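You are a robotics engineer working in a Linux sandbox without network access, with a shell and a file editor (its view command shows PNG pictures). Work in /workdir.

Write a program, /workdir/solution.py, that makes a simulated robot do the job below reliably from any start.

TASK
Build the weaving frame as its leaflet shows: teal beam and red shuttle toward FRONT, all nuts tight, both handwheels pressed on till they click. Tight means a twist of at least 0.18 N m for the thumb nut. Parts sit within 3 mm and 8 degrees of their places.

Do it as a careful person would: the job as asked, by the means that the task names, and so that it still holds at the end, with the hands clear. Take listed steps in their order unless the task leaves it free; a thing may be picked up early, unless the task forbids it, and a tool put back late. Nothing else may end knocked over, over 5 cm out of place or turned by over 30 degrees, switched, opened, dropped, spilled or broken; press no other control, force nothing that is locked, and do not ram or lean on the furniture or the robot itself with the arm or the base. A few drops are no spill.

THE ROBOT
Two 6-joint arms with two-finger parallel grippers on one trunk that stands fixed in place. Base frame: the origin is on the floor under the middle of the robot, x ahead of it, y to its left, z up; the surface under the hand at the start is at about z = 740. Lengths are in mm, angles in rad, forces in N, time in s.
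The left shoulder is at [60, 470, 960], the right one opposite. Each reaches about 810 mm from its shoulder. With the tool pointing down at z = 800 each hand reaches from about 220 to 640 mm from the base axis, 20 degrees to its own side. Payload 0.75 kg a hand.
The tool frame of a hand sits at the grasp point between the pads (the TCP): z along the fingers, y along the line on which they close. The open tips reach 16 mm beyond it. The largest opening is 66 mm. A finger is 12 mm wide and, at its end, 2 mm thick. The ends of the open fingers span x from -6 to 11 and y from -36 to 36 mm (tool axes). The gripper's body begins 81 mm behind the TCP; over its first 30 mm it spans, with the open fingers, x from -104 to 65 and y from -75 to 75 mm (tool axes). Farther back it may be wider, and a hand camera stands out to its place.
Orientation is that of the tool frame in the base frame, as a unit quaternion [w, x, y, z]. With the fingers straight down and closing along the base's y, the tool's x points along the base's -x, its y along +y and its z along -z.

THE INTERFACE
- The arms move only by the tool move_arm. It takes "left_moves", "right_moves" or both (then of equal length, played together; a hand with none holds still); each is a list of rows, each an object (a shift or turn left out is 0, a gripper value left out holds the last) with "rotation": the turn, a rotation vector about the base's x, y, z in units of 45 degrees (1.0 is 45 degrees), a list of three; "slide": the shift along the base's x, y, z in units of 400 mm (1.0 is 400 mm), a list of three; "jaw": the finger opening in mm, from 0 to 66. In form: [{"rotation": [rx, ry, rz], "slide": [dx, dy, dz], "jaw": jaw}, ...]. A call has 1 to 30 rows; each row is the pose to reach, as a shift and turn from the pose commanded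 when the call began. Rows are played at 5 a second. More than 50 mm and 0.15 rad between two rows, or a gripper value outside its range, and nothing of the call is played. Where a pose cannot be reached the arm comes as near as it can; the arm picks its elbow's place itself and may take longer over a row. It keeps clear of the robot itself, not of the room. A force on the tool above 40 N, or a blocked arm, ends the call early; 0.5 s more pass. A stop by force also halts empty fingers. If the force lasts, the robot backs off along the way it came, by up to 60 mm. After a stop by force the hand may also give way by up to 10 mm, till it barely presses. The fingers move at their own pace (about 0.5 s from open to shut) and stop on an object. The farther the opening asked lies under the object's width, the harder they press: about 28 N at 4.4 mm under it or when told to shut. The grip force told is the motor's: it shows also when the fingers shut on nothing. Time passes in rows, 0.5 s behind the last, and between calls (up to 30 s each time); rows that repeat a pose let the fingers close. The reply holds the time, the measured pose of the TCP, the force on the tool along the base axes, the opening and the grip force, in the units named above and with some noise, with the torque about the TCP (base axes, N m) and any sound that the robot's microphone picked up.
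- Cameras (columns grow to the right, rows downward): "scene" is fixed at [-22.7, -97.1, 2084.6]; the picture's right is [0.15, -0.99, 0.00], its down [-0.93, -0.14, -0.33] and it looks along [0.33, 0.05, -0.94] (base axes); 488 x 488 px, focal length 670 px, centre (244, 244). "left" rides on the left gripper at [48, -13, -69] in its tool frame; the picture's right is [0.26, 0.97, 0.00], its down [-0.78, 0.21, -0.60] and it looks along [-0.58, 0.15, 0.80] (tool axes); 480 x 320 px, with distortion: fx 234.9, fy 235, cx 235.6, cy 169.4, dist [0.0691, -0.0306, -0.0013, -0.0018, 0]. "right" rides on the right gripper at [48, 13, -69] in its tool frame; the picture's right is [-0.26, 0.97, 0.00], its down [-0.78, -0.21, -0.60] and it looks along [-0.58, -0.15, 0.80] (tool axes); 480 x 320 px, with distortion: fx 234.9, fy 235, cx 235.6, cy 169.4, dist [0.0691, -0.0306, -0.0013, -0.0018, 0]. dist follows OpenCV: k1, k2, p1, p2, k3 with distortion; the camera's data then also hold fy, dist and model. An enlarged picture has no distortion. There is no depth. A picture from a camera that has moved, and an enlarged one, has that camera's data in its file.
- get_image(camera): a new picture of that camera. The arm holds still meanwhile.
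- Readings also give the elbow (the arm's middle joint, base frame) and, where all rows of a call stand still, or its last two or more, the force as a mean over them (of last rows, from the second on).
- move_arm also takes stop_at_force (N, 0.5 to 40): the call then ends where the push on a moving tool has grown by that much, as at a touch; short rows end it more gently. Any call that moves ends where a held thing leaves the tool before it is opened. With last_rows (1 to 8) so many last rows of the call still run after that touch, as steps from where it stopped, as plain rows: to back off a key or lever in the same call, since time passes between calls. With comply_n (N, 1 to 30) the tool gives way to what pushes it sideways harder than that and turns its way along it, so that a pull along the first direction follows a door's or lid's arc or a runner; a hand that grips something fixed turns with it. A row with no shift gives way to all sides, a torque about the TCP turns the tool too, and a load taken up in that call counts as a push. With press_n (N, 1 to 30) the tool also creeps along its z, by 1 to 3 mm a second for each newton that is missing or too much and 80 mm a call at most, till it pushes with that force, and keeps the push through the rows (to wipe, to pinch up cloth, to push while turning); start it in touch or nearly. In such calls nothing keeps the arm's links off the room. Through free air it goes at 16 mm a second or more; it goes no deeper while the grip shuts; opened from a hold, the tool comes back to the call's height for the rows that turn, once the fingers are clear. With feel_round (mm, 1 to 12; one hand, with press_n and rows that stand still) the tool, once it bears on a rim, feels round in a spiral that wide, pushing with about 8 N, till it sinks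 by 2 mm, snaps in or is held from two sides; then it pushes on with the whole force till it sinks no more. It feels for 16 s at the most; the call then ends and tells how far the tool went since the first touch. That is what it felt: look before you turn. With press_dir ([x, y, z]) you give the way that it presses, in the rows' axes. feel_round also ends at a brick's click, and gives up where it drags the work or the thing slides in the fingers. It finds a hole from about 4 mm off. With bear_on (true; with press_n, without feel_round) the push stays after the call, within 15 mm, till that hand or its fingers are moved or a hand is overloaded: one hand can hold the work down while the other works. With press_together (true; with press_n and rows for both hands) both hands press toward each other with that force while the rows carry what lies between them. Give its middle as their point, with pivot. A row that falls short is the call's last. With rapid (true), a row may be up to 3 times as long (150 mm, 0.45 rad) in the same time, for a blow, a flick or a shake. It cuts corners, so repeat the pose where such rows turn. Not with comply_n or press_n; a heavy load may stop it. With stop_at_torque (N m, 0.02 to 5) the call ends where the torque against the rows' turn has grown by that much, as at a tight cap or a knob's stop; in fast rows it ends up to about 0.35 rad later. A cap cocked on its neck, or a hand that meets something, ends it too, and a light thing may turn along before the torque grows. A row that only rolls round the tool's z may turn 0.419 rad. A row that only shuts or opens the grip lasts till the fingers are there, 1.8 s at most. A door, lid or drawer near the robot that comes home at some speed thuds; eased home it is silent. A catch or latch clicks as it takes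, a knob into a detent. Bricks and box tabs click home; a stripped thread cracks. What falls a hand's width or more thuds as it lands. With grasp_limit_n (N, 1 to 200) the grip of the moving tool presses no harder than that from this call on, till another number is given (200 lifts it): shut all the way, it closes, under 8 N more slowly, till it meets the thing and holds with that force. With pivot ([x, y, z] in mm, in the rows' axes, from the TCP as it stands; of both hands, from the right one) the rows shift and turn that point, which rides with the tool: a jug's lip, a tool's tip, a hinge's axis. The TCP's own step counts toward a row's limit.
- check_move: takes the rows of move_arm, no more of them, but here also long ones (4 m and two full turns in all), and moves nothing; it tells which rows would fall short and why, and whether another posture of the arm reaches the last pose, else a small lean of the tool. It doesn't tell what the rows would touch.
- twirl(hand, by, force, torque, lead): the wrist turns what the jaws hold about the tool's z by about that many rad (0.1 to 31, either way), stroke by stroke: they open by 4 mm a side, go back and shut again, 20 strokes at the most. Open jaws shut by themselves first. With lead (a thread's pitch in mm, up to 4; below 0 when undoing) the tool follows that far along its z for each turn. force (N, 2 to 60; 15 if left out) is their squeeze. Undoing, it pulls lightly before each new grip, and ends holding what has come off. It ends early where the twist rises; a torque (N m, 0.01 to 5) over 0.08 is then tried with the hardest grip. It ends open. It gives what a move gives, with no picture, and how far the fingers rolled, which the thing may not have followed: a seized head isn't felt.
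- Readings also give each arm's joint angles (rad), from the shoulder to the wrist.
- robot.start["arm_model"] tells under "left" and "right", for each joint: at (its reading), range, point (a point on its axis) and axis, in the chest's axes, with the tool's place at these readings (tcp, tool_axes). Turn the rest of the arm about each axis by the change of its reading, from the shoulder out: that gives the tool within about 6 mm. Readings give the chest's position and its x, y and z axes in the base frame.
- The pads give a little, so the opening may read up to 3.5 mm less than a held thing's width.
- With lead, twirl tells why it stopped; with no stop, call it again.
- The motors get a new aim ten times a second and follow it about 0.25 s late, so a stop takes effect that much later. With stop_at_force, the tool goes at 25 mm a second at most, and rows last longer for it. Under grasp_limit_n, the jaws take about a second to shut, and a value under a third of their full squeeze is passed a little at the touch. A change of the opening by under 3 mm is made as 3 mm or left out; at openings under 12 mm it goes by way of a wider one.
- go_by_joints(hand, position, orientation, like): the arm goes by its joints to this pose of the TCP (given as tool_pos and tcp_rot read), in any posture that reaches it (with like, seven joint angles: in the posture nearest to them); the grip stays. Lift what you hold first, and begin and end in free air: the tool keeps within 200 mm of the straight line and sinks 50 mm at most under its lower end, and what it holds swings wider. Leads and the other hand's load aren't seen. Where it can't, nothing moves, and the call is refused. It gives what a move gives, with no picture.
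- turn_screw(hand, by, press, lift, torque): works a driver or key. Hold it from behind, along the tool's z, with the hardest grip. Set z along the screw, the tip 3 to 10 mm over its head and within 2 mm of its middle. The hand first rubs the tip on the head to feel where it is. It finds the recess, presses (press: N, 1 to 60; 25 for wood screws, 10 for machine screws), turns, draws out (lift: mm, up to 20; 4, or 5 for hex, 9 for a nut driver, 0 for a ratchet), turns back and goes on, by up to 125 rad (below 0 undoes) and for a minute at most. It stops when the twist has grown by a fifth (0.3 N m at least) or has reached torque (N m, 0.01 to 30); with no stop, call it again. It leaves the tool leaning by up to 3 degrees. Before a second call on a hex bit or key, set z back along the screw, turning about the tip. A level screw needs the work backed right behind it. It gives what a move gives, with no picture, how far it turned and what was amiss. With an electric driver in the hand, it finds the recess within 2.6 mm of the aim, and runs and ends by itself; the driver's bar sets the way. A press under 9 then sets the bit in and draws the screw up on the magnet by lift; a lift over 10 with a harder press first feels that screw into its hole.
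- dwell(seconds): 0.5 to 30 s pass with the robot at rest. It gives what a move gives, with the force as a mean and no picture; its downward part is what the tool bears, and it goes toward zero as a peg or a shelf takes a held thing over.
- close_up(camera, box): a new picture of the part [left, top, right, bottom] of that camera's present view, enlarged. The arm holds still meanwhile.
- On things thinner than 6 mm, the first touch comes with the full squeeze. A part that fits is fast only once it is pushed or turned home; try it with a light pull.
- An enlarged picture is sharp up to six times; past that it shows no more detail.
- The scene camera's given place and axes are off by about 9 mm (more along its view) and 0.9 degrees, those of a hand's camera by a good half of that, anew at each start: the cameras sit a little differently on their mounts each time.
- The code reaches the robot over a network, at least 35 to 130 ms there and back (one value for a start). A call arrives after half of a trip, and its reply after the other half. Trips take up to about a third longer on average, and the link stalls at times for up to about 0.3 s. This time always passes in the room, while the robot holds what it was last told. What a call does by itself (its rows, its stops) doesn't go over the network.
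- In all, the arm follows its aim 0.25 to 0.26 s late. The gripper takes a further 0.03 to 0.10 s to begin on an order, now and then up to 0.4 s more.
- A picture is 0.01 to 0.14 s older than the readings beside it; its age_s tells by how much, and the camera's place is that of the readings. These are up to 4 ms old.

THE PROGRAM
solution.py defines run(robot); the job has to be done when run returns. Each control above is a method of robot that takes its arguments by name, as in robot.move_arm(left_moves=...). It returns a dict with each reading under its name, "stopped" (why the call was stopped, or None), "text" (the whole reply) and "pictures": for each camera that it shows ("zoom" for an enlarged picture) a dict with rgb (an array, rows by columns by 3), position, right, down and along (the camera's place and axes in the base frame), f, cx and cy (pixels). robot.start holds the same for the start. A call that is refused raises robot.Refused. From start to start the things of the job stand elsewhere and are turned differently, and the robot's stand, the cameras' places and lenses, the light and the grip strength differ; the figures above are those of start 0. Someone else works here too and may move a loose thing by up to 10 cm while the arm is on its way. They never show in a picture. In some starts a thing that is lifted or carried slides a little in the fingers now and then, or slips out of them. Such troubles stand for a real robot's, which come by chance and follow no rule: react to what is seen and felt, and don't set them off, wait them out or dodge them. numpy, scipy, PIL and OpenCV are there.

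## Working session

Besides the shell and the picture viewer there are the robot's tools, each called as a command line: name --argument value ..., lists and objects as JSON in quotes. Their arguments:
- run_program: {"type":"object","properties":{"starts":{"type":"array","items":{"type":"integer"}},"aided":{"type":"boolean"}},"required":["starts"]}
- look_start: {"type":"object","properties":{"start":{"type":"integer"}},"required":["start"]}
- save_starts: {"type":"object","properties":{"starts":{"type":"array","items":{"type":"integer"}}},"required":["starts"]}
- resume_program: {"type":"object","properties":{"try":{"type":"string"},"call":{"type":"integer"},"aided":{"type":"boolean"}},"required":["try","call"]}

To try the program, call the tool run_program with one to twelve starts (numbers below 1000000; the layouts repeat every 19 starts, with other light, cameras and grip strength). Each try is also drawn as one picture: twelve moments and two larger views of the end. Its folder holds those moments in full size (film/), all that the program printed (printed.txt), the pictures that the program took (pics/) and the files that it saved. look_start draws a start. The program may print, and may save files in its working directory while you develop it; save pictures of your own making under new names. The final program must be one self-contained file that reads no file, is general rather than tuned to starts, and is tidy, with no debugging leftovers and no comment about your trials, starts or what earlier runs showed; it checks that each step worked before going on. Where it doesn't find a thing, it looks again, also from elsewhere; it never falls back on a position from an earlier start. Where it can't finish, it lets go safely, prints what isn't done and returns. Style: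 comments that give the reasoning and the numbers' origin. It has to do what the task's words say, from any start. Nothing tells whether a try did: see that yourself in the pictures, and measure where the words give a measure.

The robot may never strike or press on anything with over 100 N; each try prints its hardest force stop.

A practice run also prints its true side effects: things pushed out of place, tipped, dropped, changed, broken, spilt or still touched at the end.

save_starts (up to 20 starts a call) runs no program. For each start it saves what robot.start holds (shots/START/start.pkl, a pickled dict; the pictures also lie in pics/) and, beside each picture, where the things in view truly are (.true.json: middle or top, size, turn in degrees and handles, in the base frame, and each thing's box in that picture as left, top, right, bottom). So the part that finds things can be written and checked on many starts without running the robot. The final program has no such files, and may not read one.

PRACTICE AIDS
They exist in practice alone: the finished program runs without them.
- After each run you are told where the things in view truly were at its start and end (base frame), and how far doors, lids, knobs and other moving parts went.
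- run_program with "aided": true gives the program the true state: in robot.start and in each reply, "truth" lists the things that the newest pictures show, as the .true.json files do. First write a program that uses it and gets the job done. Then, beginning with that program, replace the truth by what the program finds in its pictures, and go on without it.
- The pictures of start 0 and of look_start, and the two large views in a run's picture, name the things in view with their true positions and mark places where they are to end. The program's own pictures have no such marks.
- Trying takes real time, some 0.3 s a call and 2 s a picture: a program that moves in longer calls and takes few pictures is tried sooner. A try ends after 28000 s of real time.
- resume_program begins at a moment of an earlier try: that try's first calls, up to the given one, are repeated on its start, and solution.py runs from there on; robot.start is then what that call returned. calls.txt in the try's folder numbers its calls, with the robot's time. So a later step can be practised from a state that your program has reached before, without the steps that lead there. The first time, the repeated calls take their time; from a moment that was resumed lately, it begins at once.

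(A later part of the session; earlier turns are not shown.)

```bash
cd /workdir; cat src/a_geometry.py src/b_solids.py src/b_things.py src/e_locate.py
```

```text
import collections
import itertools
import re

import cv2
import numpy as np
from scipy.spatial.transform import Rotation

# ======================================================================================
# Poses. Lengths are in mm; angles are in rad unless a name or comment says degrees.
# ======================================================================================

DEG = np.pi / 180
EX, EY, EZ = np.eye(3)


def turn(vector):
    """Rotation matrix of a rotation vector."""
    return cv2.Rodrigues(np.array(vector, float))[0]


def turn_of(matrix):
    """Rotation vector of a rotation matrix or a pose, or of each in a row of them."""
    return Rotation.from_matrix(matrix[..., :3, :3]).as_rotvec()


def pose(position=(0, 0, 0), rotation=None):
    T = np.eye(4)
    T[:3, 3] = position
    if rotation is not None:
        T[:3, :3] = rotation
    return T


def shift(x=0.0, y=0.0, z=0.0):
    return pose((x, y, z))


def spin(axis, angle):
    return pose(rotation=turn(np.asarray(axis) * angle))


def flat(x, y, z, yaw):
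    return shift(x, y, z) @ spin(EZ, yaw)


def inverse(T):
    """The true inverse: with a transpose, rounding errors would triple at every fit."""
    return np.linalg.inv(T)


def carry(T, points):
    return np.asarray(points, float) @ T[:3, :3].T + T[:3, 3]


def yaw_of(T):
    return np.arctan2(T[1, 0] - T[0, 1], T[0, 0] + T[1, 1])


def wrap(angle):
    return (angle + np.pi) % (2 * np.pi) - np.pi


def unit(v):
    return v / np.maximum(np.linalg.norm(v, axis=-1, keepdims=True), 1e-12)


def nudge(T, step):
    """T shifted by step[:3] and turned about its own origin by step[3:] (outer axes)."""
    return pose(T[:3, 3] + step[:3], turn(step[3:]) @ T[:3, :3])


def gap(T_from, T_to):
    """The step that nudges one pose onto the other."""
    turned = T_to[..., :3, :3] @ T_from[..., :3, :3].swapaxes(-1, -2)
    return np.concatenate([T_to[..., :3, 3] - T_from[..., :3, 3], turn_of(turned)], -1)


def size_of(step):
    """A step's length in mm and its turn in degrees."""
    return np.linalg.norm(step[:3]), np.linalg.norm(step[3:]) / DEG


# ======================================================================================
# Shapes. Every thing is a set of convex solids, which serve to predict the edges in a
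# picture, to tell what hides what, and to keep the hands clear.
# ======================================================================================

# Colours of upward faces, read from pictures whose colour cast was taken out on the mat.
COLOURS = {
    "mat": (92, 117, 148), "wood": (212, 180, 130), "board": (204, 161, 111),
    "walnut": (152, 112, 84), "brass": (175, 139, 62), "teal": (73, 158, 161),
    "cream": (235, 235, 218), "red": (147, 55, 57), "black": (66, 65, 63),
    "hole": (44, 34, 27), "steel": (200, 200, 200), "label": (98, 158, 158),
    "mirror": (125, 110, 90), "table": (204, 176, 130), "finger": (50, 48, 45),
    "tongue": (152, 112, 84),
}
MATERIALS = list(COLOURS)
PALETTE = np.array(list(COLOURS.values()), float)


class Solid:
    """A convex solid lofted through rings that have the same number of corners."""

    def __init__(self, rings, material):
        rings = np.array(rings, float)
        count, n = rings.shape[:2]
        self.material = MATERIALS.index(material)
        self.corners = rings.reshape(-1, 3)
        faces = [list(range(n)), [(count - 1) * n + i for i in range(n)]]
        for r, i in itertools.product(range(count - 1), range(n)):
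            j = (i + 1) % n
            faces.append([r * n + i, r * n + j, (r + 1) * n + j, (r + 1) * n + i])
        middle = self.corners.mean(0)
        normals, shared = [], {}
        for k, face in enumerate(faces):
            p = self.corners[face] - self.corners[face].mean(0)
            normal = unit(np.cross(p, np.roll(p, -1, 0)).sum(0))
            normals.append(normal * np.sign(normal @ (self.corners[face].mean(0) - middle)))
            for a, b in zip(face, face[1:] + face[:1]):
                shared.setdefault((min(a, b), max(a, b)), []).append(k)
        self.normals = np.array(normals)
        self.offsets = (self.corners @ self.normals.T).max(0)
        self.ends = self.corners[np.array(list(shared))]
        self.sides = self.normals[np.array(list(shared.values()))]


def box(x, y, z, material):
    """A box between the limits given for each axis."""
    ring = [(x[0], y[0]), (x[1], y[0]), (x[1], y[1]), (x[0], y[1])]
    return Solid([[(a, b, c) for a, b in ring] for c in z], material)


def lathe(axis, profile, material, at=(0, 0, 0), n=24):
    """A round solid along a local axis; the profile lists (place on the axis, radius)."""
    angles = (np.arange(n) + 0.5) * 2 * np.pi / n
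    # The corners stand out as far as the facets fall short of the circle.
    circle = np.stack([np.cos(angles), np.sin(angles)], 1) * 2 / (1 + np.cos(np.pi / n))
    rings = [np.roll(np.c_[np.full(n, s), circle * r], axis, 1) + at for s, r in profile]
    return Solid(rings, material)


def both(half):
    return (-half, half)


class Shape:
    def __init__(self, solids):
        self.solids = solids
        self.ends = np.concatenate([s.ends for s in solids])
        self.sides = np.concatenate([s.sides for s in solids])
        self.owner = np.concatenate([np.full(len(s.ends), k) for k, s in enumerate(solids)])
        # Facets that meet at under 35 degrees stand for a round surface: no crease shows.
        self.round = (self.sides[:, 0] * self.sides[:, 1]).sum(1) > np.cos(35 * DEG)
        self.corners = np.concatenate([s.corners for s in solids])
        self.low, self.high = self.corners.min(0), self.corners.max(0)
        self.middle = (self.low + self.high) / 2
        self.radius = np.linalg.norm(self.corners - self.middle, axis=1).max()
        self.centres = np.array([s.corners.mean(0) for s in solids])
        self.radii = np.array([np.linalg.norm(s.corners - c, axis=1).max()
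                               for s, c in zip(solids, self.centres)])


class Thing:
    """A shape with a pose: in the room, or in the tool frame of the arm that holds it."""

    def __init__(self, name, shape, T=None, holder=None):
        self.name, self.shape, self.T, self.holder = name, shape, T, holder
        self.seat = None  # its place in the frame, once it is there
        self.grasp = None  # the number of the grasp by which it was last taken

    @property
    def world(self):
        return self.T if self.holder is None else self.holder.tool @ self.T

    @property
    def middle(self):
        return carry(self.world, self.shape.middle)


# The kit's sizes were measured in close pictures. The mat's frame has its origin in the
# middle of the mat's top, with x away from the robot; the base's x points away from FRONT.
TABLE_Z, MAT_HALF, GRID_HALF = -9.0, np.array([169.0, 359.2]), np.array([160, 350])
BOARD, SIDE_HEIGHT, CAP_HEIGHT, NUT_HEIGHT, STUD_TOP = 16.0, 45.0, 12.0, 17.0, 82.0
STUD_X, STUD_Y = 95.0, 70.0
BEAM_X, STICK_X = 66.0, 30.0
SLOTS = [(0.0, 4.5, 17.0), (STICK_X, 3.5, 33.0), (BEAM_X, 6.5, 25.0)]  # x, half width, floor


def base_shape():
    def ring(inset, z):
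        return [(a * (115 - inset), b * (86 - inset), z)
                for a, b in ((-1, -1), (1, -1), (1, 1), (-1, 1))]

    solids = [Solid([ring(0, 0), ring(0, BOARD - 1.2), ring(0.3, BOARD - 0.5), ring(1, BOARD)],
                    "board"), box((-108.8, -95), both(25), (BOARD, BOARD + 0.1), "label")]
    for x, y in itertools.product(both(STUD_X), both(STUD_Y)):
        solids += [lathe(2, [(BOARD, 2.9), (69, 2.9)], "mirror", (x, y, 0), 12),
                   lathe(2, [(69, 3), (STUD_TOP - 1, 3), (STUD_TOP, 2.1)], "steel", (x, y, 0), 12)]
    return Shape(solids)


def side_shape():
    limits = sorted([(x * s + w * t, floor if t < 0 else SIDE_HEIGHT)
                     for x, w, floor in SLOTS for s in {1, 1 - 2 * (x > 0)} for t in (-1, 1)])
    limits = [(-110, SIDE_HEIGHT)] + limits + [(110, 0)]
    solids = [box(both(110), both(10), (0, SLOTS[0][2]), "wood")]
    solids += [box((a, b), both(10), (SLOTS[0][2], top), "wood")
               for (a, top), (b, _) in zip(limits, limits[1:]) if top > SLOTS[0][2]]
    return Shape(solids + [bore(x, SIDE_HEIGHT) for x in both(STUD_X)])


def bore(x, height):
    """A hole shows as a dark disc on both faces."""
    return lathe(2, [(-0.03, 3.6), (height + 0.03, 3.6)], "hole", (x, 0, 0), 12)


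def beam_shape(colour):
    return Shape([lathe(1, [(-50, 14.6), (50, 14.6)], colour),
                  lathe(1, [(-59, 14), (59, 14)], "wood"),
                  lathe(1, [(-93.5, 6), (81, 6)], "wood")])


def slat_shape(half, height, drop, material, *more):
    """The heddle and the sticks rest on their ends; the middle hangs between the sides."""
    return Shape([box(both(half), both(80), (0, height), material),
                  box(both(half), both(59), (-drop, 0), material), *more])


def cradle_solids(x, y):
    return [box((x + a, x + b), (y + c, y + d), (0, top), "wood") for a, b, c, d, top in (
        (-26, 26, 9, 15, 12), (-26, 26, -15, -9, 12), (20.6, 26, -9, 9, 12), (-26, -20.6, -9, 9, 12),
        (-20.6, 20.6, -9, 9, 3))]


def mat_shape():
    """The mat with the holders that are fixed on it."""
    solids = [box(both(MAT_HALF[0]), both(MAT_HALF[1]), (TABLE_Z, 0), "mat"),
              box((-65, 155), (277, 283), (0, 8), "wood"),
              box((-65, 155), (324, 338), (0, 8), "wood")]
    solids += cradle_solids(-134, -150) + cradle_solids(-134, -220)
    solids += [box((-92, 167), (y - 7, y + 7), (0, 24), "wood") for y in (-177, -315)]
    return Shape(solids)


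SHAPES = {
    "base": base_shape(),
    "side": side_shape(),
    "teal beam": beam_shape("teal"),
    "cream beam": beam_shape("cream"),
    "cap": Shape([box((-13, 43), both(10), (0, CAP_HEIGHT), "walnut"),
                  box((23.5, 34.5), both(9), (-6, 0), "tongue"), bore(0, CAP_HEIGHT)]),
    "nut": Shape([lathe(2, [(4, 12.75), (15.8, 12.75)], "mirror"),
                  lathe(2, [(4.1, 11.8), (NUT_HEIGHT, 11.8)], "brass"),
                  lathe(2, [(0, 8), (4, 8)], "mirror", n=12),
                  lathe(2, [(-0.03, 3.2), (1, 3.2)], "hole", n=12)]),
    "wheel": Shape([lathe(1, [(-8, 18.4), (-6.5, 19.75), (6.5, 19.75), (8, 18.4)], "black", n=32),
                    lathe(1, [(0, 6.5), (8.03, 6.5)], "hole"),
                    lathe(1, [(-8.1, 8), (0, 8)], "brass")]),
    "heddle": slat_shape(4, 76, 6, "wood", box(both(4.02), both(60), (8, 64), "mirror")),
    "shed stick": slat_shape(3, 23.5, 8, "walnut"),
    "shuttle": slat_shape(3, 23.5, 8, "wood", box(both(5.2), both(52.5), (-1, 18), "red")),
    "mat": mat_shape(),
    "table": Shape([box((-205, 420), (-420, 560), (-40, TABLE_Z), "table")]),
}

# The fingers, measured in the hands' own pictures: x along the tip, y outward from the
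# gripping face, z along the tool. Their faces toe in by 0.1 rad, so they hold by the tips.
FINGER_TIP = 16.0
FINGER = [[(-1.56, 0, FINGER_TIP), (8.41, 0, FINGER_TIP), (8.41, 1.88, FINGER_TIP),
           (-1.56, 1.88, FINGER_TIP)],
          [(-17.85, 4.55, -30), (17.57, 4.55, -30), (17.57, 22.3, -30), (-17.85, 22.3, -30)]]
KNUCKLE = [FINGER[1], [(-25, 6, -45), (29.5, 6, -45), (29.5, 29, -45), (-25, 29, -45)],
           [(-25, 6, -56), (29.5, 6, -56), (29.5, 29, -56), (-25, 29, -56)]]


def fingers_shape(opening):
    return Shape([Solid((np.array(rings) + (0, opening / 2, 0)) * (1, side, 1), "finger")
                  for rings in (FINGER, KNUCKLE) for side in (-1, 1)])

# ======================================================================================
# Where the cameras are. The mat's printed grid (10 mm, every fifth line bold) gives a hand
# camera's true pose; the fingers in its picture give its seat on the gripper.
# ======================================================================================

def camera_pose(picture):
    axes = np.array([picture["right"], picture["down"], picture["along"]], float).T
    return pose(picture["position"], Rotation.from_matrix(axes).as_matrix())


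def from_above(view, z, low, high, cell, image):
    """The image as it would lie on the level z: rows count x and columns y."""
    x, y = (np.arange(a, b, cell) for a, b in zip(low, high))
    points = np.stack(np.broadcast_arrays(x[:, None], y[None, :], z), -1)
    pixels = view.project(points)
    return view.colours(pixels, image), view.holds(pixels, 1) & (view.depth(points) > 1)


def on_level(view, pixels, z):
    rays = view.rays(pixels)
    return view.T[:3, 3] + rays * (z - view.T[2, 3]) / np.minimum(rays[:, 2:], -1e-3)


def find_mat(picture, height):
    """The mat's rough pose in the robot's frame: the rectangle that holds most blue."""
    view = View(picture, camera_pose(picture))
    cell, low, high = 5.0, np.array([50.0, -750.0]), np.array([950.0, 750.0])
    blue, _ = from_above(view, height, low, high, cell, view.blue.astype(np.float32))
    grid = np.stack(np.meshgrid(*[np.arange(-90, 91) * cell] * 2, indexing="ij"), -1)
    best = (0, None)
    for yaw in np.arange(-40, 41, 2) * DEG:
        beyond = (np.abs(grid @ turn(EZ * yaw)[:2, :2]) - MAT_HALF).max(-1)
        kernel = np.where(beyond < 0, 1 + beyond.clip(-30) / 100, -1.0 * (beyond < 30))
        score = cv2.filter2D(blue, -1, kernel.astype(np.float32), borderType=cv2.BORDER_CONSTANT)
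        x, y = low + np.array(np.unravel_index(score.argmax(), score.shape)) * cell
        best = max(best, (score.max(), flat(x, y, height, yaw)), key=lambda pair: pair[0])
    return best[1] if best[0] * cell ** 2 > 0.08 * 4 * MAT_HALF.prod() else None


def open_mat(view):
    """Pixels well inside the bare mat, its pale lines included."""
    closed = cv2.morphologyEx(view.blue.astype(np.uint8), cv2.MORPH_CLOSE, np.ones((3, 3)))
    return cv2.erode(closed, np.ones((7, 7))) > 0


def paleness(view, blur):
    return cv2.GaussianBlur(np.log(view.rgb[..., :2].sum(2) + 10), (0, 0), blur)


class GridLines(Marks):
    """The middles of the grid's cell sides that a view shows."""

    def __init__(self, view, reach):
        x, y = np.meshgrid(*[np.arange(-half, half + 1, 10.0) for half in GRID_HALF])
        nodes = np.c_[x.ravel(), y.ravel(), 0 * x.ravel()]
        along = np.repeat([EX, EY], len(nodes), 0)
        points = np.r_[nodes, nodes] + 5 * along
        pixels = view.project(points)
        keep = ((points[:, :2] <= GRID_HALF).all(1) & (view.depth(points) > 20)
                & view.holds(pixels, 4))
        keep[keep] = open_mat(view)[tuple(pixels[keep, ::-1].T.astype(int))]
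        points, along, pixels = points[keep], along[keep], pixels[keep]
        tangent = view.project(points + along) - pixels
        across = unit(tangent)[:, ::-1] * (1, -1)
        apart = np.abs(((view.project(points + along[:, [1, 0, 2]]) - pixels) * across).sum(1))
        keep = apart > 0.45  # lines under 4.5 px apart run together
        self.view, self.points, self.across = view, points[keep], across[keep]
        self.count = len(self.points)
        if not self.count:
            return
        self.scale, self.expect = view.f / view.depth(self.points), np.ones(self.count)
        line = np.arange(-20, 21)[None, :, None] * self.STEP
        middle = pixels[keep, None] + self.across[:, None] * line
        pale = paleness(view, 0.6)
        profile = np.mean([view.colours(middle + tangent[keep, None] * s, pale)
                           for s in np.linspace(-3.6, 3.6, 7)], 0)
        ridge = profile[:, 4:-4] - (profile[:, :-8] + profile[:, 8:]) / 2
        self.likeness = np.clip(ridge / 0.04, 0, 1)
        self._peaks(ridge, np.maximum(min(reach, 4.5) * apart[keep], 1.2))
        self.axis, self.weight = along[keep, 0].astype(int), ridge[:, 14:19].max(1).clip(0, 0.3)

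    def slip(self):
        """The shift in whole cells that puts the boldest lines where the mat has them."""
        shift = np.zeros(3)
        for k in (0, 1):
            mine = self.axis == k
            fifth = np.rint((GRID_HALF[k] - self.points[mine, k]) / 10).astype(int) % 5
            counts = np.bincount(fifth, None, 5)
            boldness = np.bincount(fifth, self.weight[mine], 5) / np.maximum(counts, 1)
            if counts.min() >= 4 and boldness.max() > 1.25 * boldness[0]:
                shift[k] = 10 * ((boldness.argmax() + 2) % 5 - 2)
        return shift


def trace_grid(view, spread):
    """Moves the view's camera onto the grid. Returns the pose's covariance if enough of
    the grid is seen and agrees, else None."""
    start = view.T
    for reach in (4.0, 2.5, 1.5):
        lines = GridLines(view, reach)
        if lines.count < 25:
            break
        slopes = -lines.jacobian(view.T[:3, 3])
        step, doubt = settle([(lines, slopes)], gap(view.T, start), spread, reach)
        view.T = nudge(view.T, step)
    else:
        found, weight = lines.nearest(slopes @ step, 2.0)
        clear = weight > 0.2
        miss = np.abs(found - slopes @ step) / lines.scale
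        if clear.mean() > 0.6 and np.median(miss[clear]) < 0.3:
            view.T = pose(lines.slip()) @ view.T
            return doubt
    view.T = start
    return None


def guess_from_grid(view):
    """A camera pose from the grid alone, for a start that is up to 8 degrees and 25 mm
    off in height: the turn from where the two families of lines meet, the height and the
    place from their spacing and phase, up to whole bold squares."""
    pale, inside = paleness(view, 1.0), open_mat(view)
    if inside.mean() < 0.03:
        return view.T
    xx, yy, xy = (cv2.Sobel(pale, -1, a, b) for a, b in ((2, 0), (0, 2), (1, 1)))
    ridge = np.hypot((xx - yy) / 2, xy) - (xx + yy) / 2
    a, b, c = (cv2.GaussianBlur(v * inside, (0, 0), 2.5)
               for v in (xx * xx + xy * xy, xy * (xx + yy), yy * yy + xy * xy))
    chosen = inside & (ridge > np.percentile(ridge[inside], 75))
    pixels = np.argwhere(chosen)[:, ::-1]
    angle = np.arctan2(2 * b, a - c)[chosen] / 2
    rays = view.rays(pixels)
    planes = np.cross(rays, view.rays(pixels + np.c_[-np.sin(angle), np.cos(angle)]))
    steep = unit(rays)[:, 2] < -0.4
    runs_along = (np.abs(planes[:, 1]) < np.abs(planes[:, 0])).astype(int)[steep]
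    rays, weight = rays[steep], np.minimum(ridge[chosen], np.percentile(ridge[chosen], 92))[steep]
    ways = [line_direction(rays[runs_along == k], weight[runs_along == k], k) for k in (0, 1)]
    righting = Rotation.from_matrix([ways[0], ways[1], np.cross(*ways)]).as_matrix()
    rays = rays @ righting.T
    slants = [(rays[:, k] / -rays[:, 2])[runs_along != k] for k in (0, 1)]
    weights = [weight[runs_along != k] for k in (0, 1)]
    heights = view.T[2, 3] + np.arange(-30, 30, 0.25)
    waves = [np.exp(0.2j * np.pi * heights[:, None] * s) @ w for s, w in zip(slants, weights)]
    best = np.argmax(np.abs(waves[0]) + np.abs(waves[1]))
    T = pose((0, 0, heights[best]), righting @ view.T[:3, :3])
    for k in (0, 1):
        phase = np.angle(waves[k][best]) * 5 / np.pi
        line = (heights[best] * slants[k] - phase) / 10
        on = np.abs(line - np.rint(line)) < 0.25
        fifth = np.rint(line[on]).astype(int) % 5
        boldness = np.bincount(fifth, weights[k][on] ** 2, 5) / (np.bincount(fifth, None, 5) + 1)
        place = GRID_HALF[k] - phase - 10 * boldness.argmax()
        T[k, 3] = place + 50 * np.rint((view.T[k, 3] - place) / 50)
    return T


def line_direction(rays, weight, axis):
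    """The direction near that axis about which the rays bunch into the fewest planes."""
    ahead, aside, down = rays[:, axis], rays[:, 1 - axis], -rays[:, 2]
    best = np.zeros(2)
    for span, step, width in ((0.15, 0.01, 0.006), (0.012, 0.002, 0.003)):
        trials, bins = np.arange(-span, span + 1e-9, step), int(3.2 / width)
        sharpness = []
        for swing in best[0] + trials:
            angle = np.arctan2(aside - swing * ahead, down - (best[1] + trials)[:, None] * ahead)
            slot = ((angle + 1.6) / width).astype(int) + bins * np.arange(len(trials))[:, None]
            counts = np.bincount(slot.ravel(), np.tile(weight, len(trials)), bins * len(trials))
            counts = counts.reshape(len(trials), bins)
            spikes = cv2.GaussianBlur(counts, (3, 1), 0) - cv2.blur(counts, (int(0.06 / width) | 1, 1))
            sharpness.append((spikes ** 2).sum(1))
        best = best + trials[list(np.unravel_index(np.argmax(sharpness), (len(trials),) * 2))]
    return unit(np.eye(3)[axis] + best[0] * np.eye(3)[1 - axis] - best[1] * EZ)


def count_squares(view):
    """Shifts the camera by whole bold squares till the mat ends where its blue does."""
    rim = np.array([(s * MAT_HALF[0], t * MAT_HALF[1], 0) for s, t in itertools.product(
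        np.linspace(-1, 1, 41), repeat=2) if max(abs(s), abs(t)) == 1])
    outward = np.trunc(rim / np.r_[MAT_HALF, 1])
    blue = view.blue.astype(np.float32)
    spots = on_level(view, np.argwhere(open_mat(view))[::20, ::-1], 0.0)

    def merit(move):
        inner, outer = (view.project(rim + s * outward - move) for s in (-6, 6))
        seen = view.holds(inner, 1) & view.holds(outer, 1)
        ends = view.colours(inner, blue) * (1 - view.colours(outer, blue))
        spilt = (np.abs(spots + move)[:, :2] > MAT_HALF + 6).any(1).mean()
        return ends @ seen - 300 * spilt - np.linalg.norm(move) / 25

    moves = np.array(list(itertools.product(range(-100, 101, 50), range(-100, 101, 50), [0])))
    view.T = pose(max(moves, key=merit)) @ view.T


def find_mount(side, shots):
    """The camera's pose in the tool frame, from pictures of the empty fingers at several
    openings, and how well their outlines agree. shots: (picture, opening) pairs."""
    nominal = nominal_mount(side)
    views = [View(picture, nominal) for picture, _ in shots]
    hands = [Thing("fingers", fingers_shape(opening), pose()) for _, opening in shots]

    def rows_for(reach):
        rows = []
        for view, hand in zip(views, hands):
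            edges = Edges(view, [(hand, hand.T)], hand, reach)
            # Only the outlines of the fingers' straight ends are known exactly.
            edges.expect = 1.0 * ((edges.points[:, 2] > -20) & (edges.material == UNKNOWN).any(0))
            rows.append((edges, -edges.jacobian(view.T[:3, 3])))
        return rows

    # The fingers are the darkest thing in view: try all seats for the strongest contrast.
    moves = np.array(list(itertools.product(np.arange(-16, 17, 1.6), repeat=3)))
    contrast = np.zeros(len(moves))
    for view, (edges, _) in zip(views, rows_for(1.0)):
        some = np.flatnonzero(edges.expect)[::3]
        outward = edges.across[some] * np.where(edges.material[1, some] == UNKNOWN, 1, -1)[:, None]
        pixels = view.project(edges.points[some] - moves[:, None])
        light = np.log(cv2.GaussianBlur(view.rgb.max(2), (0, 0), 1.5) + LOG_FLOOR)
        rise = view.colours(pixels + 4 * outward, light) - view.colours(pixels - 4 * outward, light)
        contrast += np.clip(rise, -0.6, 0.6).sum(1)
    mount = pose(moves[contrast.argmax()]) @ nominal
    spread = np.diag([6.0 ** 2] * 3 + [0.015 ** 2] * 3)
    for reach in (2.5, 1.5, 0.8, 0.8):
        for view in views:
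            view.T = mount
        rows = rows_for(reach)
        step, _ = settle(rows, gap(mount, nominal), spread, reach)
        mount = nudge(mount, step)
    return mount, agreement(rows, step)
```

```bash
cd /workdir; cat src/d_edges.py src/i_bench.py
```

```text
# ======================================================================================
# Measuring in pictures: the edges that the shapes predict are looked for across
# themselves, and poses are shifted until both agree. Poses are in the mat's frame.
# ======================================================================================

UNKNOWN = -1
LOG_FLOOR = 12.0  # keeps the grain of dark pixels out of their logarithm


def chroma(rgb):
    """Two colour coordinates that shading leaves nearly unchanged."""
    v = np.log(rgb + LOG_FLOOR)
    return v @ np.array([[1, -1.5], [0, 3], [-1, -1.5]], v.dtype)


CHROMAS = chroma(PALETTE)
# How far a material's chroma may stray; the last entry is for an unknown background.
TONE_SPREAD = np.array([{"hole": 0.5, "mirror": 0.5, "brass": 0.25, "red": 0.35, "teal": 0.3,
                         "label": 0.25}.get(m, 0.16) for m in MATERIALS] + [9.0])
BRIGHTNESS = np.log(PALETTE.mean(1) + LOG_FLOOR)
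TELLTALES = [MATERIALS.index(m) for m in ("hole", "label", "tongue")]


def bluish(rgb):
    """The mat is the only blue thing about."""
    v = cv2.GaussianBlur(rgb, (0, 0), 0.8) + 4
    return (v[..., 2] > 1.12 * v[..., 0]) & (v[..., 2] > 1.04 * v[..., 1]) & (v[..., 2] > 30)


class View:
    """An undistorted picture, the camera's pose, and what rode with the robot then."""

    def __init__(self, picture, T, tint=None):
        raw = picture["rgb"].astype(np.float32)
        self.f, self.T = picture["f"], T
        self.centre = np.array([picture["cx"], picture["cy"]]) - 0.5
        self.size = np.array(raw.shape[1::-1])
        self.blue = bluish(raw)
        self.tint = np.ones(3) if tint is None else tint
        if self.blue.mean() > 0.04:
            gain = PALETTE[0] / np.median(raw[self.blue], 0)
            self.tint = gain / gain.mean()
        self.rgb = raw * self.tint.astype(np.float32)
        self.riders = []  # the hands and their loads at that moment, as (thing, pose)

    def project(self, points):
        c = (points - self.T[:3, 3]) @ self.T[:3, :3]
        return c[..., :2] / np.maximum(c[..., 2:], 1.0) * self.f + self.centre

    def depth(self, points):
        return (points - self.T[:3, 3]) @ self.T[:3, 2]

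    def rays(self, pixels):
        """Rays whose length counts depth along the camera's axis."""
        return np.c_[(pixels - self.centre) / self.f, np.ones(len(pixels))] @ self.T[:3, :3].T

    def holds(self, pixels, margin):
        return ((pixels >= margin) & (pixels <= self.size - 1 - margin)).all(-1)

    def colours(self, pixels, image=None):
        grid = pixels.reshape(len(pixels), -1, 2).astype(np.float32)
        image = self.rgb if image is None else image
        values = cv2.remap(image, grid, None, cv2.INTER_LINEAR, None, cv2.BORDER_REPLICATE)
        return values.reshape(pixels.shape[:-1] + image.shape[2:])

    def stage(self, things):
        """All that this picture may show, as (thing, pose) pairs."""
        taken = [thing for thing, _ in self.riders]
        return self.riders + [(t, t.T) for t in things if t.holder is None and t not in taken]


def cast(stage, origin, rays):
    """What each ray meets first: depth, place in the stage, material and surface normal."""
    depth = np.full(len(rays), 1e5)
    which, material = np.full((2, len(rays)), UNKNOWN)
    normal = np.zeros((len(rays), 3))
    ways = unit(rays)

    def meets(towards, radius, subset):
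        far = np.linalg.norm(towards)
        return far <= radius or ways[subset] @ towards > np.sqrt(far ** 2 - radius ** 2)

    everyone = np.arange(len(rays))
    for k, (thing, T) in enumerate(stage):
        shape = thing.shape
        near = everyone[meets(carry(T, shape.middle) - origin, shape.radius, everyone)].ravel()
        if not len(near):
            continue
        start = (origin - T[:3, 3]) @ T[:3, :3]
        for solid, centre, radius in zip(shape.solids, carry(T, shape.centres), shape.radii):
            chosen = near[meets(centre - origin, radius, near)].ravel()
            if not len(chosen):
                continue
            slope = rays[chosen] @ (T[:3, :3] @ solid.normals.T)
            slope[slope == 0] = 1e-12
            cross = (solid.offsets - solid.normals @ start) / slope
            entries = np.where(slope < 0, cross, -1e9)
            entry = entries.max(1)
            leave = np.where(slope > 0, cross, 1e9).min(1)
            hit = (entry > 1) & (entry < leave) & (entry < depth[chosen])
            rows = chosen[hit]
            depth[rows], which[rows], material[rows] = entry[hit], k, solid.material
            normal[rows] = solid.normals[entries[hit].argmax(1)] @ T[:3, :3].T
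    return depth, which, material, normal


def outline(view, shape, T, spacing):
    """Points on the creases and silhouettes that face the camera, with the direction
    across each in the picture, and the edge that each lies on."""
    sight = (view.T[:3, 3] - T[:3, 3]) @ T[:3, :3] - shape.ends.mean(1)
    facing = (np.einsum("eki,ei->ek", shape.sides, sight) > 0).sum(1)
    edges = np.flatnonzero((facing == 1) | ((facing == 2) & ~shape.round))
    ends = carry(T, shape.ends[edges])
    ahead = view.depth(ends).min(1) > 5
    edges, ends = edges[ahead], ends[ahead]
    along = np.diff(view.project(ends), axis=1)[:, 0]
    # Marks are spread evenly over all edges in a row, so that short facets get their share.
    bounds = np.r_[0, np.cumsum(np.minimum(np.linalg.norm(along, axis=1), 600))]
    marks = np.arange(spacing / 2, bounds[-1], spacing)
    k = np.searchsorted(bounds, marks) - 1
    share = ((marks - bounds[k]) / (bounds[k + 1] - bounds[k]))[:, None]
    points = ends[k, 0] * (1 - share) + ends[k, 1] * share
    return points, unit(along[k])[:, ::-1] * (1, -1), edges[k]


class Marks:
    """Points on lines of known shape, each with the places across its line where the
    picture shows such a line (found, in px) and how much they look like it (likeness)."""

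    STEP = 0.5  # px between the samples of a profile

    def _peaks(self, signal, span):
        """Keeps the signal's maxima that lie within the span, to a fraction of a step."""
        places = (np.arange(signal.shape[1]) - signal.shape[1] // 2) * self.STEP
        before, after = np.roll(signal, 1, 1), np.roll(signal, -1, 1)
        peak = (signal >= before) & (signal > after) & (np.abs(places) < span[:, None])
        peak[:, [0, -1]] = False
        bend = np.minimum(before - 2 * signal + after, -1e-6)
        self.found = places + np.clip((before - after) / bend / 2, -0.5, 0.5) * self.STEP
        self.likeness = self.likeness * peak

    def pull(self):
        """Pixels that each point moves across its edge per mm of shift in the room."""
        view = self.view
        lean = ((view.project(self.points) - view.centre) * self.across).sum(1) / view.f
        return (np.c_[self.across, -lean] * self.scale[:, None]) @ view.T[:3, :3].T

    def jacobian(self, pivot):
        pull = self.pull()
        return np.c_[pull, np.cross(self.points - pivot, pull)]

    def nearest(self, predicted, blur):
        """For each point the best edge near its predicted offset: offset and weight."""
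        weight = self.likeness / (1 + ((self.found - predicted[:, None]) / blur) ** 2) ** 2
        best = weight.argmax(1)[:, None]
        return (np.take_along_axis(v, best, 1)[:, 0] for v in (self.found, weight))


class Edges(Marks):
    """The visible edge points of one thing in one view, and how well each place across
    them looks like the expected edge."""

    def __init__(self, view, stage, thing, reach, spacing=4.0):
        own = [t for t, _ in stage].index(thing)
        self.view, self.T = view, stage[own][1]
        points, across, edge = outline(view, thing.shape, self.T, spacing)
        pixels = view.project(points)
        inside = view.holds(pixels, 4)
        points, across, pixels, edge = (v[inside] for v in (points, across, pixels, edge))
        depth, n = view.depth(points), len(points)
        # One ray tells whether the edge is hidden, and one to either side what it divides.
        rays = view.rays(np.r_[pixels - 1.5 * across, pixels + 1.5 * across, pixels])
        met, which, material, normal = cast(stage, view.T[:3, 3], rays)
        spots, normal = (rays * met[:, None]).reshape(3, n, 3), normal.reshape(3, n, 3)[:2]
        hidden = met[2 * n:] < depth - 0.6
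        met, which, material = (v.reshape(3, n)[:2] for v in (met, which, material))
        crowded = ((which != own) & (met < depth - 3 - 8 * depth / view.f)).any(0)
        bent = (normal[0] * normal[1]).sum(1) < 0.7
        stepped = np.abs(((spots[1] - spots[0]) * normal).sum(2)).min(0) > 1.5
        keep = (~hidden & ~crowded & (which == own).any(0)
                & ((material[0] != material[1]) | bent | stepped))
        self.points, self.across, self.edge = points[keep], across[keep], edge[keep]
        self.material, self.up = material[:, keep], normal[:, keep, 2]
        self.count = len(self.points)
        if self.count:
            self.scale = view.f / depth[keep]  # px per mm
            self._profile(pixels[keep], reach)

    def _profile(self, pixels, reach):
        """reach: how far to look, in mm."""
        span = np.clip(reach * self.scale, 2.5, 24)
        half = int(span.max() / self.STEP) + 1
        line = np.arange(-half - 5, half + 6) * self.STEP
        middle = pixels[:, None] + self.across[:, None] * line[None, :, None]
        along = (self.across[:, ::-1] * (1, -1))[:, None]
        rgb = sum(self.view.colours(middle + along * s) for s in (-1, 0, 1)) / 3
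        slope = np.linalg.norm(rgb[:, 7:-3] - rgb[:, 3:-7], axis=2)
        level = (rgb[:, 7:-3] + rgb[:, 3:-7]).mean(2) / 2
        strength = slope / (level + 30)
        tone = chroma(rgb)
        change = np.linalg.norm(np.diff(CHROMAS[self.material], axis=0)[0], axis=1)
        misfit = 0
        for material, found in zip(self.material, (tone[:, :-10], tone[:, 10:])):
            # Sheen and deep shade make a colour paler.
            pure = CHROMAS[material][:, None]
            share = np.clip((found * pure).sum(2) / (pure ** 2).sum(2), 0.6, 1.1)
            off = np.linalg.norm(found - share[..., None] * pure, axis=2)
            misfit = misfit + (off / (TONE_SPREAD[material] + 0.12 * change)[:, None]) ** 2
        # Light falls from above, so an upward face is brighter than an upright one. Where the
        # colours differ, they tell more than the brightness does, which shade may reverse.
        bright = BRIGHTNESS[self.material] + 0.5 * np.clip(self.up, 0, 1)
        rise = np.where((self.material == UNKNOWN).any(0), 0, bright[1] - bright[0])
        found_rise = np.log((rgb[:, 9:-1].mean(2) + LOG_FLOOR) / (rgb[:, 1:-9].mean(2) + LOG_FLOOR))
        wrong_way = np.maximum(-found_rise * np.sign(rise)[:, None], 0)
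        misfit = misfit + (wrong_way * (np.abs(rise) / (1 + (change / 0.5) ** 2))[:, None] / 0.06) ** 2
        self.likeness = strength ** 2 / (strength ** 2 + 0.15 ** 2) / (1 + misfit / 4) ** 2
        self._peaks(slope, span)
        # Edges between like surfaces often fail to show, and count less.
        self.expect = np.clip(change / 0.6 + np.abs(rise), 0.15, 1.0)
        self.expect[(self.material == MATERIALS.index("mirror")).any(0)] *= 0.6


def settle(rows, prior_step, prior_doubt, reach, step=None):
    """The step that brings marks onto what the pictures show, and its covariance.
    rows: (marks, jacobian) pairs. Far edges are let go as the estimate firms up."""
    prior = np.linalg.inv(prior_doubt)
    step = np.zeros(len(prior)) if step is None else step
    for share in (0.5, 0.35, 0.25, 0.15, 0.1):
        information, push = prior.copy(), prior @ prior_step
        for marks, slopes in rows:
            blur = np.maximum(share * reach * marks.scale, 0.6)
            found, weight = marks.nearest(slopes @ step, blur[:, None])
            # Neighbouring points share their errors, so each counts as 0.7 px and 0.3 mm.
            weight = weight * marks.expect / (0.7 ** 2 + (0.3 * marks.scale) ** 2)
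            information += (slopes.T * weight) @ slopes
            push += slopes.T @ (weight * found)
        step = np.linalg.solve(information, push)
    return step, np.linalg.inv(information)


def agreement(rows, step):
    """About the share of the expected edges that the pictures show; less where only few
    are expected. Holes, the label and a cap's tongue tell which way round a part lies, and
    count extra."""
    seen, expected = np.zeros((2, 1 + len(TELLTALES)))
    for marks, slopes in rows:
        _, weight = marks.nearest(slopes @ step, np.maximum(0.6 * marks.scale, 1.3)[:, None])
        counts = marks.expect * np.array([np.ones(marks.count)] + [
            (marks.material == material).any(0) for material in TELLTALES])
        seen += counts @ np.minimum(weight / 0.4, 1)
        expected += counts.sum(1)
    extra = (seen[1:] - expected[1:] / 2) / (expected[1:] + 3)
    return seen[0] / (expected[0] + 5) + 0.25 * extra.sum()


def sweep(rows, steps, blur):
    """Tries all these steps and returns the one that lays most marks on likely edges."""
    score = np.zeros(len(steps))
    for marks, slopes in rows:
        some = np.arange(0, marks.count, 1 + marks.count // 150)
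        width = max(blur * np.median(marks.scale) / marks.STEP, 1.5)
        spread = cv2.dilate(marks.likeness[some].astype(np.float32), np.ones((1, int(width) | 1)))
        spread = np.pad(cv2.GaussianBlur(spread, (4 * int(width) + 1, 1), width / 2), ((0, 0), (1, 1)))
        places = np.rint(slopes[some] @ steps.T / marks.STEP).astype(int) + spread.shape[1] // 2
        hits = np.take_along_axis(spread, np.clip(places, 0, spread.shape[1] - 1), 1)
        score += marks.expect[some] @ hits * marks.count / len(some)
    return steps[score.argmax()]


def fit(group, views, things, spread, reaches, poses=None, search=None, start=None):
    """Shifts and turns a group of things, as one, onto their edges in the views.

    start, spread: the first thing's pose beforehand and its covariance. poses: where to begin.
    search: steps to try out first. Returns the new poses, their covariance and the agreement."""
    poses = [thing.world for thing in group] if poses is None else poses
    start = poses[0] if start is None else start
    others = [[(t, T) for t, T in view.stage(things) if t not in group] for view in views]
    for round_, reach in enumerate(reaches):
        rows = []
        for view, rest in zip(views, others):
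            stage = rest + list(zip(group, poses))
            for thing in group:
                edges = Edges(view, stage, thing, reach, 3.0 if reach < 3 else 5.0)
                if edges.count:
                    rows.append((edges, edges.jacobian(poses[0][:3, 3])))
        step = None
        if search is not None and round_ == 0:
            step, reach = sweep(rows, search, 1.5), 3.0
        step, doubt = settle(rows, gap(poses[0], start), spread, reach, step)
        motion = nudge(poses[0], step) @ inverse(poses[0])
        poses = [motion @ T for T in poses]
    return poses, doubt, agreement(rows, step)

# ======================================================================================
# The bench: what is known of the room, getting about in it, and looking at things.
# ======================================================================================

DOWN = spin(EY, np.pi)  # the tool pointing down, its camera on the robot's side
REST = np.array([0.7, -0.62, 2.2, 0.0, 1.56, 0.7])  # folded beside the mat, hand high
MAT_OVER_FLOOR = 749.0  # the table's 740 and the mat's 9; the calibration refines it


class Bench:
    def __init__(self, robot):
        self.robot = robot
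        mat = find_mat(robot.start["pictures"]["scene"], MAT_OVER_FLOOR)
        self.arms = [Arm(robot, name, inverse(mat)) for name in ("left", "right")]
        self.arms[0].other, self.arms[1].other = self.arms[::-1]
        self.fixtures = [Thing(name, SHAPES[name], pose()) for name in ("mat", "table")]
        self.parts = [Thing(name, SHAPES[name]) for name, kind in KINDS.items()
                      for _ in range(kind[0])]
        self.base, self.surveyed = self.parts[0], False

    @property
    def things(self):
        return self.fixtures + [part for part in self.parts if part.T is not None]

    def heights(self, without=(), more=()):
        placed = [(t.shape, t.T) for t in self.things
                  if t.holder is None and t not in without and t.name != "table"]
        if any(part.T is None for part in self.parts):  # then keep over the tallest of them
            placed.append((Shape([box(both(260), both(430), (0, 95), "wood")]), pose()))
        return Heights(self.arms[0].model.stand(), placed + list(more))

    def route(self, arm, goal):
        """Joint knots to the goal that keep clear, by way of raised poses if need be."""
        points, heights = arm.outline(), self.heights()

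        def raised(q, lift):
            T = arm.model.tool(q)
            inward = unit((arm.model.stand() @ links(arm.side, q)[0] - T)[:3, 3] * (1, 1, 0))
            poses = np.array([pose(EZ * lift + inward * pull) @ T for pull in (0, 20, 50, 90)])
            able = np.flatnonzero(arm.reaches(poses) > 0)
            return [arm.model.joints(poses[able[0]])] if lift and len(able) else []

        lifts = sorted(itertools.product((0, 25, 50, 90, 140), repeat=2), key=sum)
        for margin, (first, last) in itertools.product((12.0, 6.0), lifts):
            knots = [arm.q] + raised(arm.q, first) + raised(goal, last) + [goal]
            path = np.concatenate([np.linspace(a, b, 2 + int(np.abs(b - a).max() / 0.015))
                                   for a, b in zip(knots, knots[1:])])
            poses, spare = arm.model.tool(path), arm.spare(path)
            # The ends may be tighter than the way between them, and straight up is always out.
            starting, ending = (np.linalg.norm(gap(poses, T)[:, :3], axis=1) < 2 * margin
                                for T in (poses[0], poses[-1]))
            if (spare.min() >= min(spare[0] - 0.01, max(spare[-1], -0.04) - 0.01, 0)
                    and heights.clear(poses[~starting & ~ending], points, margin).all()
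                    and heights.clear(poses[ending | starting & (first == 0)], points, 0.8).all()):
                hands, arms = arm.off_other(poses, points), arm.off_other_arm(path) - 80
                if all(room.min() >= min(room[0] - 3, 2 * margin) for room in (hands, arms)):
                    return knots[1:]
        raise Trouble(f"no free way for the {arm.name} arm")

    def travel(self, arm, goal, jaw=None, alone=True):
        """Takes an arm to these joint readings through free air. Unless both are to work
        together, the other one first goes to its rest."""
        if alone:
            try:
                self.rest(arm.other)
            except Trouble:  # this one may be in its way
                self.rest(arm)
                self.rest(arm.other)
        knots = self.route(arm, goal)
        arm.bias = pose()
        reply = arm.follow(arm.paced(knots, 36 if arm.load is None else 26), jaw)
        far, turned = size_of(gap(arm.tool, arm.model.tool(goal)))
        if reply["stopped"] or far > 20 or turned > 6:
            log('travel', arm.q - goal)  #DEV
            raise Trouble(f"the {arm.name} arm was held up on its way")

    def rest(self, arm):
        if np.abs(arm.q - REST).max() > 0.1:
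            self.travel(arm, REST, alone=False)

    def outlooks(self, arm, target, distance):
        """The joint readings and tool poses that show a point ahead of the fingers, with the
        heading and the two leans of each, and how steeply it looks down."""
        mount = arm.model.mount()
        spot = carry(mount, unit(np.array([0, -0.36, 1])) * distance)  # clear of the fingers
        out = unit((target - arm.shoulder) * (1, 1, 0))
        choices = np.array(list(itertools.product(
            range(-180, 180, 15), range(-30, 61, 10), range(-30, 31, 15)))) * DEG
        tilts = Rotation.from_rotvec(choices[:, 1:2] * np.cross(out, EZ) + choices[:, 2:] * out)
        poses = hinge(2, choices[:, 0]) @ DOWN
        poses[:, :3, :3] = tilts.as_matrix() @ poses[:, :3, :3]
        poses[:, :3, 3] = target - poses[:, :3, :3] @ spot
        steepness = -unit(target - (poses @ mount)[:, :3, 3])[:, 2]
        good = (arm.reaches(poses) > 0.02) & (steepness > 0.45)
        return arm.model.joints(poses)[good], poses[good], choices[good], steepness[good]

    def viewpoints(self, arm, target, distance, heading=None, lean=(0, 0)):
        """Joint readings that show a point, best first."""
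        q, poses, choices, steepness = self.outlooks(arm, target, distance)
        cost = np.linalg.norm(choices[:, 1:] - np.array(lean) * DEG, axis=1) + 3 * (1 - steepness)
        cost += (0.15 * np.abs(q - arm.q).max(1) if heading is None
                 else 0.7 * np.abs(wrap(choices[:, 0] - heading * DEG)))
        good = np.argsort(cost)[:120]
        return q[good[self.heights().clear(poses[good], arm.outline(), 12.0)]]

    def view_of(self, arm, target, distance, heading=None, lean=(0, 0)):
        """Goes and looks at a point. Returns None if this arm cannot get it in view."""
        for farther in (1.0, 1.25, 1.6):
            goals = self.viewpoints(arm, np.array(target, float), distance * farther, heading, lean)
            if len(goals):
                self.travel(arm, goals[0], WIDEST if arm.load is None else None)
                return arm.look()
        return None

    def calibrate(self, arm):
        """Finds the camera's seat and the arm's errors. Returns views of its half of the mat."""
        side = arm.side
        # The first view takes in a corner of the mat, which tells the bold squares apart.
        self.travel(arm, self.viewpoints(arm, np.array([-120, side * 290.0, 0]), 290, 0)[0])
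        shots = []
        for opening in (22.0, 42.0, WIDEST):
            arm.grip(opening)
            shots.append((arm.shoot(), arm.opening))
        arm.model.first_mount, agrees = find_mount(side, shots)
        log('mount', arm.name, gap(nominal_mount(side), arm.model.first_mount) * [1, 1, 1, 1e3, 1e3, 1e3], agrees)  #DEV
        if not arm.look(shots[-1][0]).placed:
            for distance, heading in ((220, 0), (200, 30), (240, -30), (170, 0)):
                view = self.view_of(arm, (-125, side * 305, 0), distance, side * heading)
                if view is not None and view.placed:
                    break
            else:
                raise Trouble(f"the {arm.name} hand's camera does not make out the mat's grid")
        # Headings and leans differ, so that each joint's error shows.
        views = [self.view_of(arm, (x, side * y, 0), 250, side * heading, (ahead, side * aside))
                 for x, y, heading, ahead, aside in (
                     (-110, 200, 0, 0, 0), (-70, 320, 60, -10, 15), (70, 320, 15, 0, -15),
                     (90, 200, -30, 10, 0), (0, 200, -75, 20, 15), (-120, 50, -30, 10, -15),
                     (60, 30, 0, 20, 0))]
        return [view for view in views if view is not None]

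    def unfold(self):
        """From wherever they start, both arms go outward, level or rising, to their rests."""
        paths = [arm.paced(arm.straight(arm.model.tool(REST)), 36) for arm in self.arms]
        count = max(len(path) for path in paths)
        rows = {arm.name + "_moves": arm.rows(arm.aims(np.r_[path, [REST] * count][:count])[0], WIDEST)
                for arm, path in zip(self.arms, paths)}
        self.arms[0].note(self.robot.move_arm(**rows))

    def nearest_arms(self, point):
        """The arms, the nearer one first; but one with a load comes last."""
        return sorted(self.arms, key=lambda arm: (arm.load is not None, np.linalg.norm(arm.shoulder - point)))

    def look_at(self, point, distance, heading=None):
        for arm in self.nearest_arms(point):
            view = self.view_of(arm, point, distance, heading)
            if view is not None:
                return view
        return None

    def haunts(self, name):
        """The poses at which a part is looked for first."""
        return [pose(place) for place in HOLDERS.get(name, ())]

    def find_all(self, parts, views, near=None):
        """Finds the parts whose places are unknown. While some stay missing, it goes and
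        looks at doubtful matches and where the views show least, first round the place where
        they last were. With more views, it is content with weaker matches."""
        spots = np.array(list(itertools.product(range(-180, 181, 30), range(-360, 421, 30), [0.0])))
        wanted = np.ones(len(spots))
        if near is not None:
            wanted += 8 * (np.linalg.norm((spots - near)[:, :2], axis=1) < 130)
        close = np.linalg.norm(spots[:, None] - spots, axis=2) < 75
        views, counted = list(views), 0
        for round_ in range(18):
            hints = []
            for name in KINDS:
                missing = [part for part in parts if part.name == name and part.T is None]
                if missing and views:
                    hints += search(missing, self.haunts(name), views, self.things, self.arms[0].model.stand(),
                                    max(0.7 - 0.05 * round_, ENOUGH))
            missing = [part.name for part in parts if part.T is None]
            if not missing:
                return
            for view in views[counted:]:
                depth, pixels = view.depth(spots), view.project(spots)
                met = cast(view.stage(self.things), view.T[:3, 3], view.rays(pixels))[0]
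                wanted[view.holds(pixels, 15) & (met > depth - 25) & (depth < 380)] *= 0.3
            counted = len(views)
            spot = np.argmax(close @ wanted)
            target = hints[0] if hints and round_ % 2 == 0 else spots[spot]
            wanted[np.linalg.norm(spots - target, axis=1) < 75] *= 0.5
            view = self.look_at(target, 230, (0, 50, -50)[round_ % 3])
            views += [view] * (view is not None)
        raise Trouble("not to be found: " + ", ".join(missing))

    def survey(self):
        self.find_all(self.parts, [view for arm in self.arms for view in self.calibrate(arm)])
        self.surveyed = True
```

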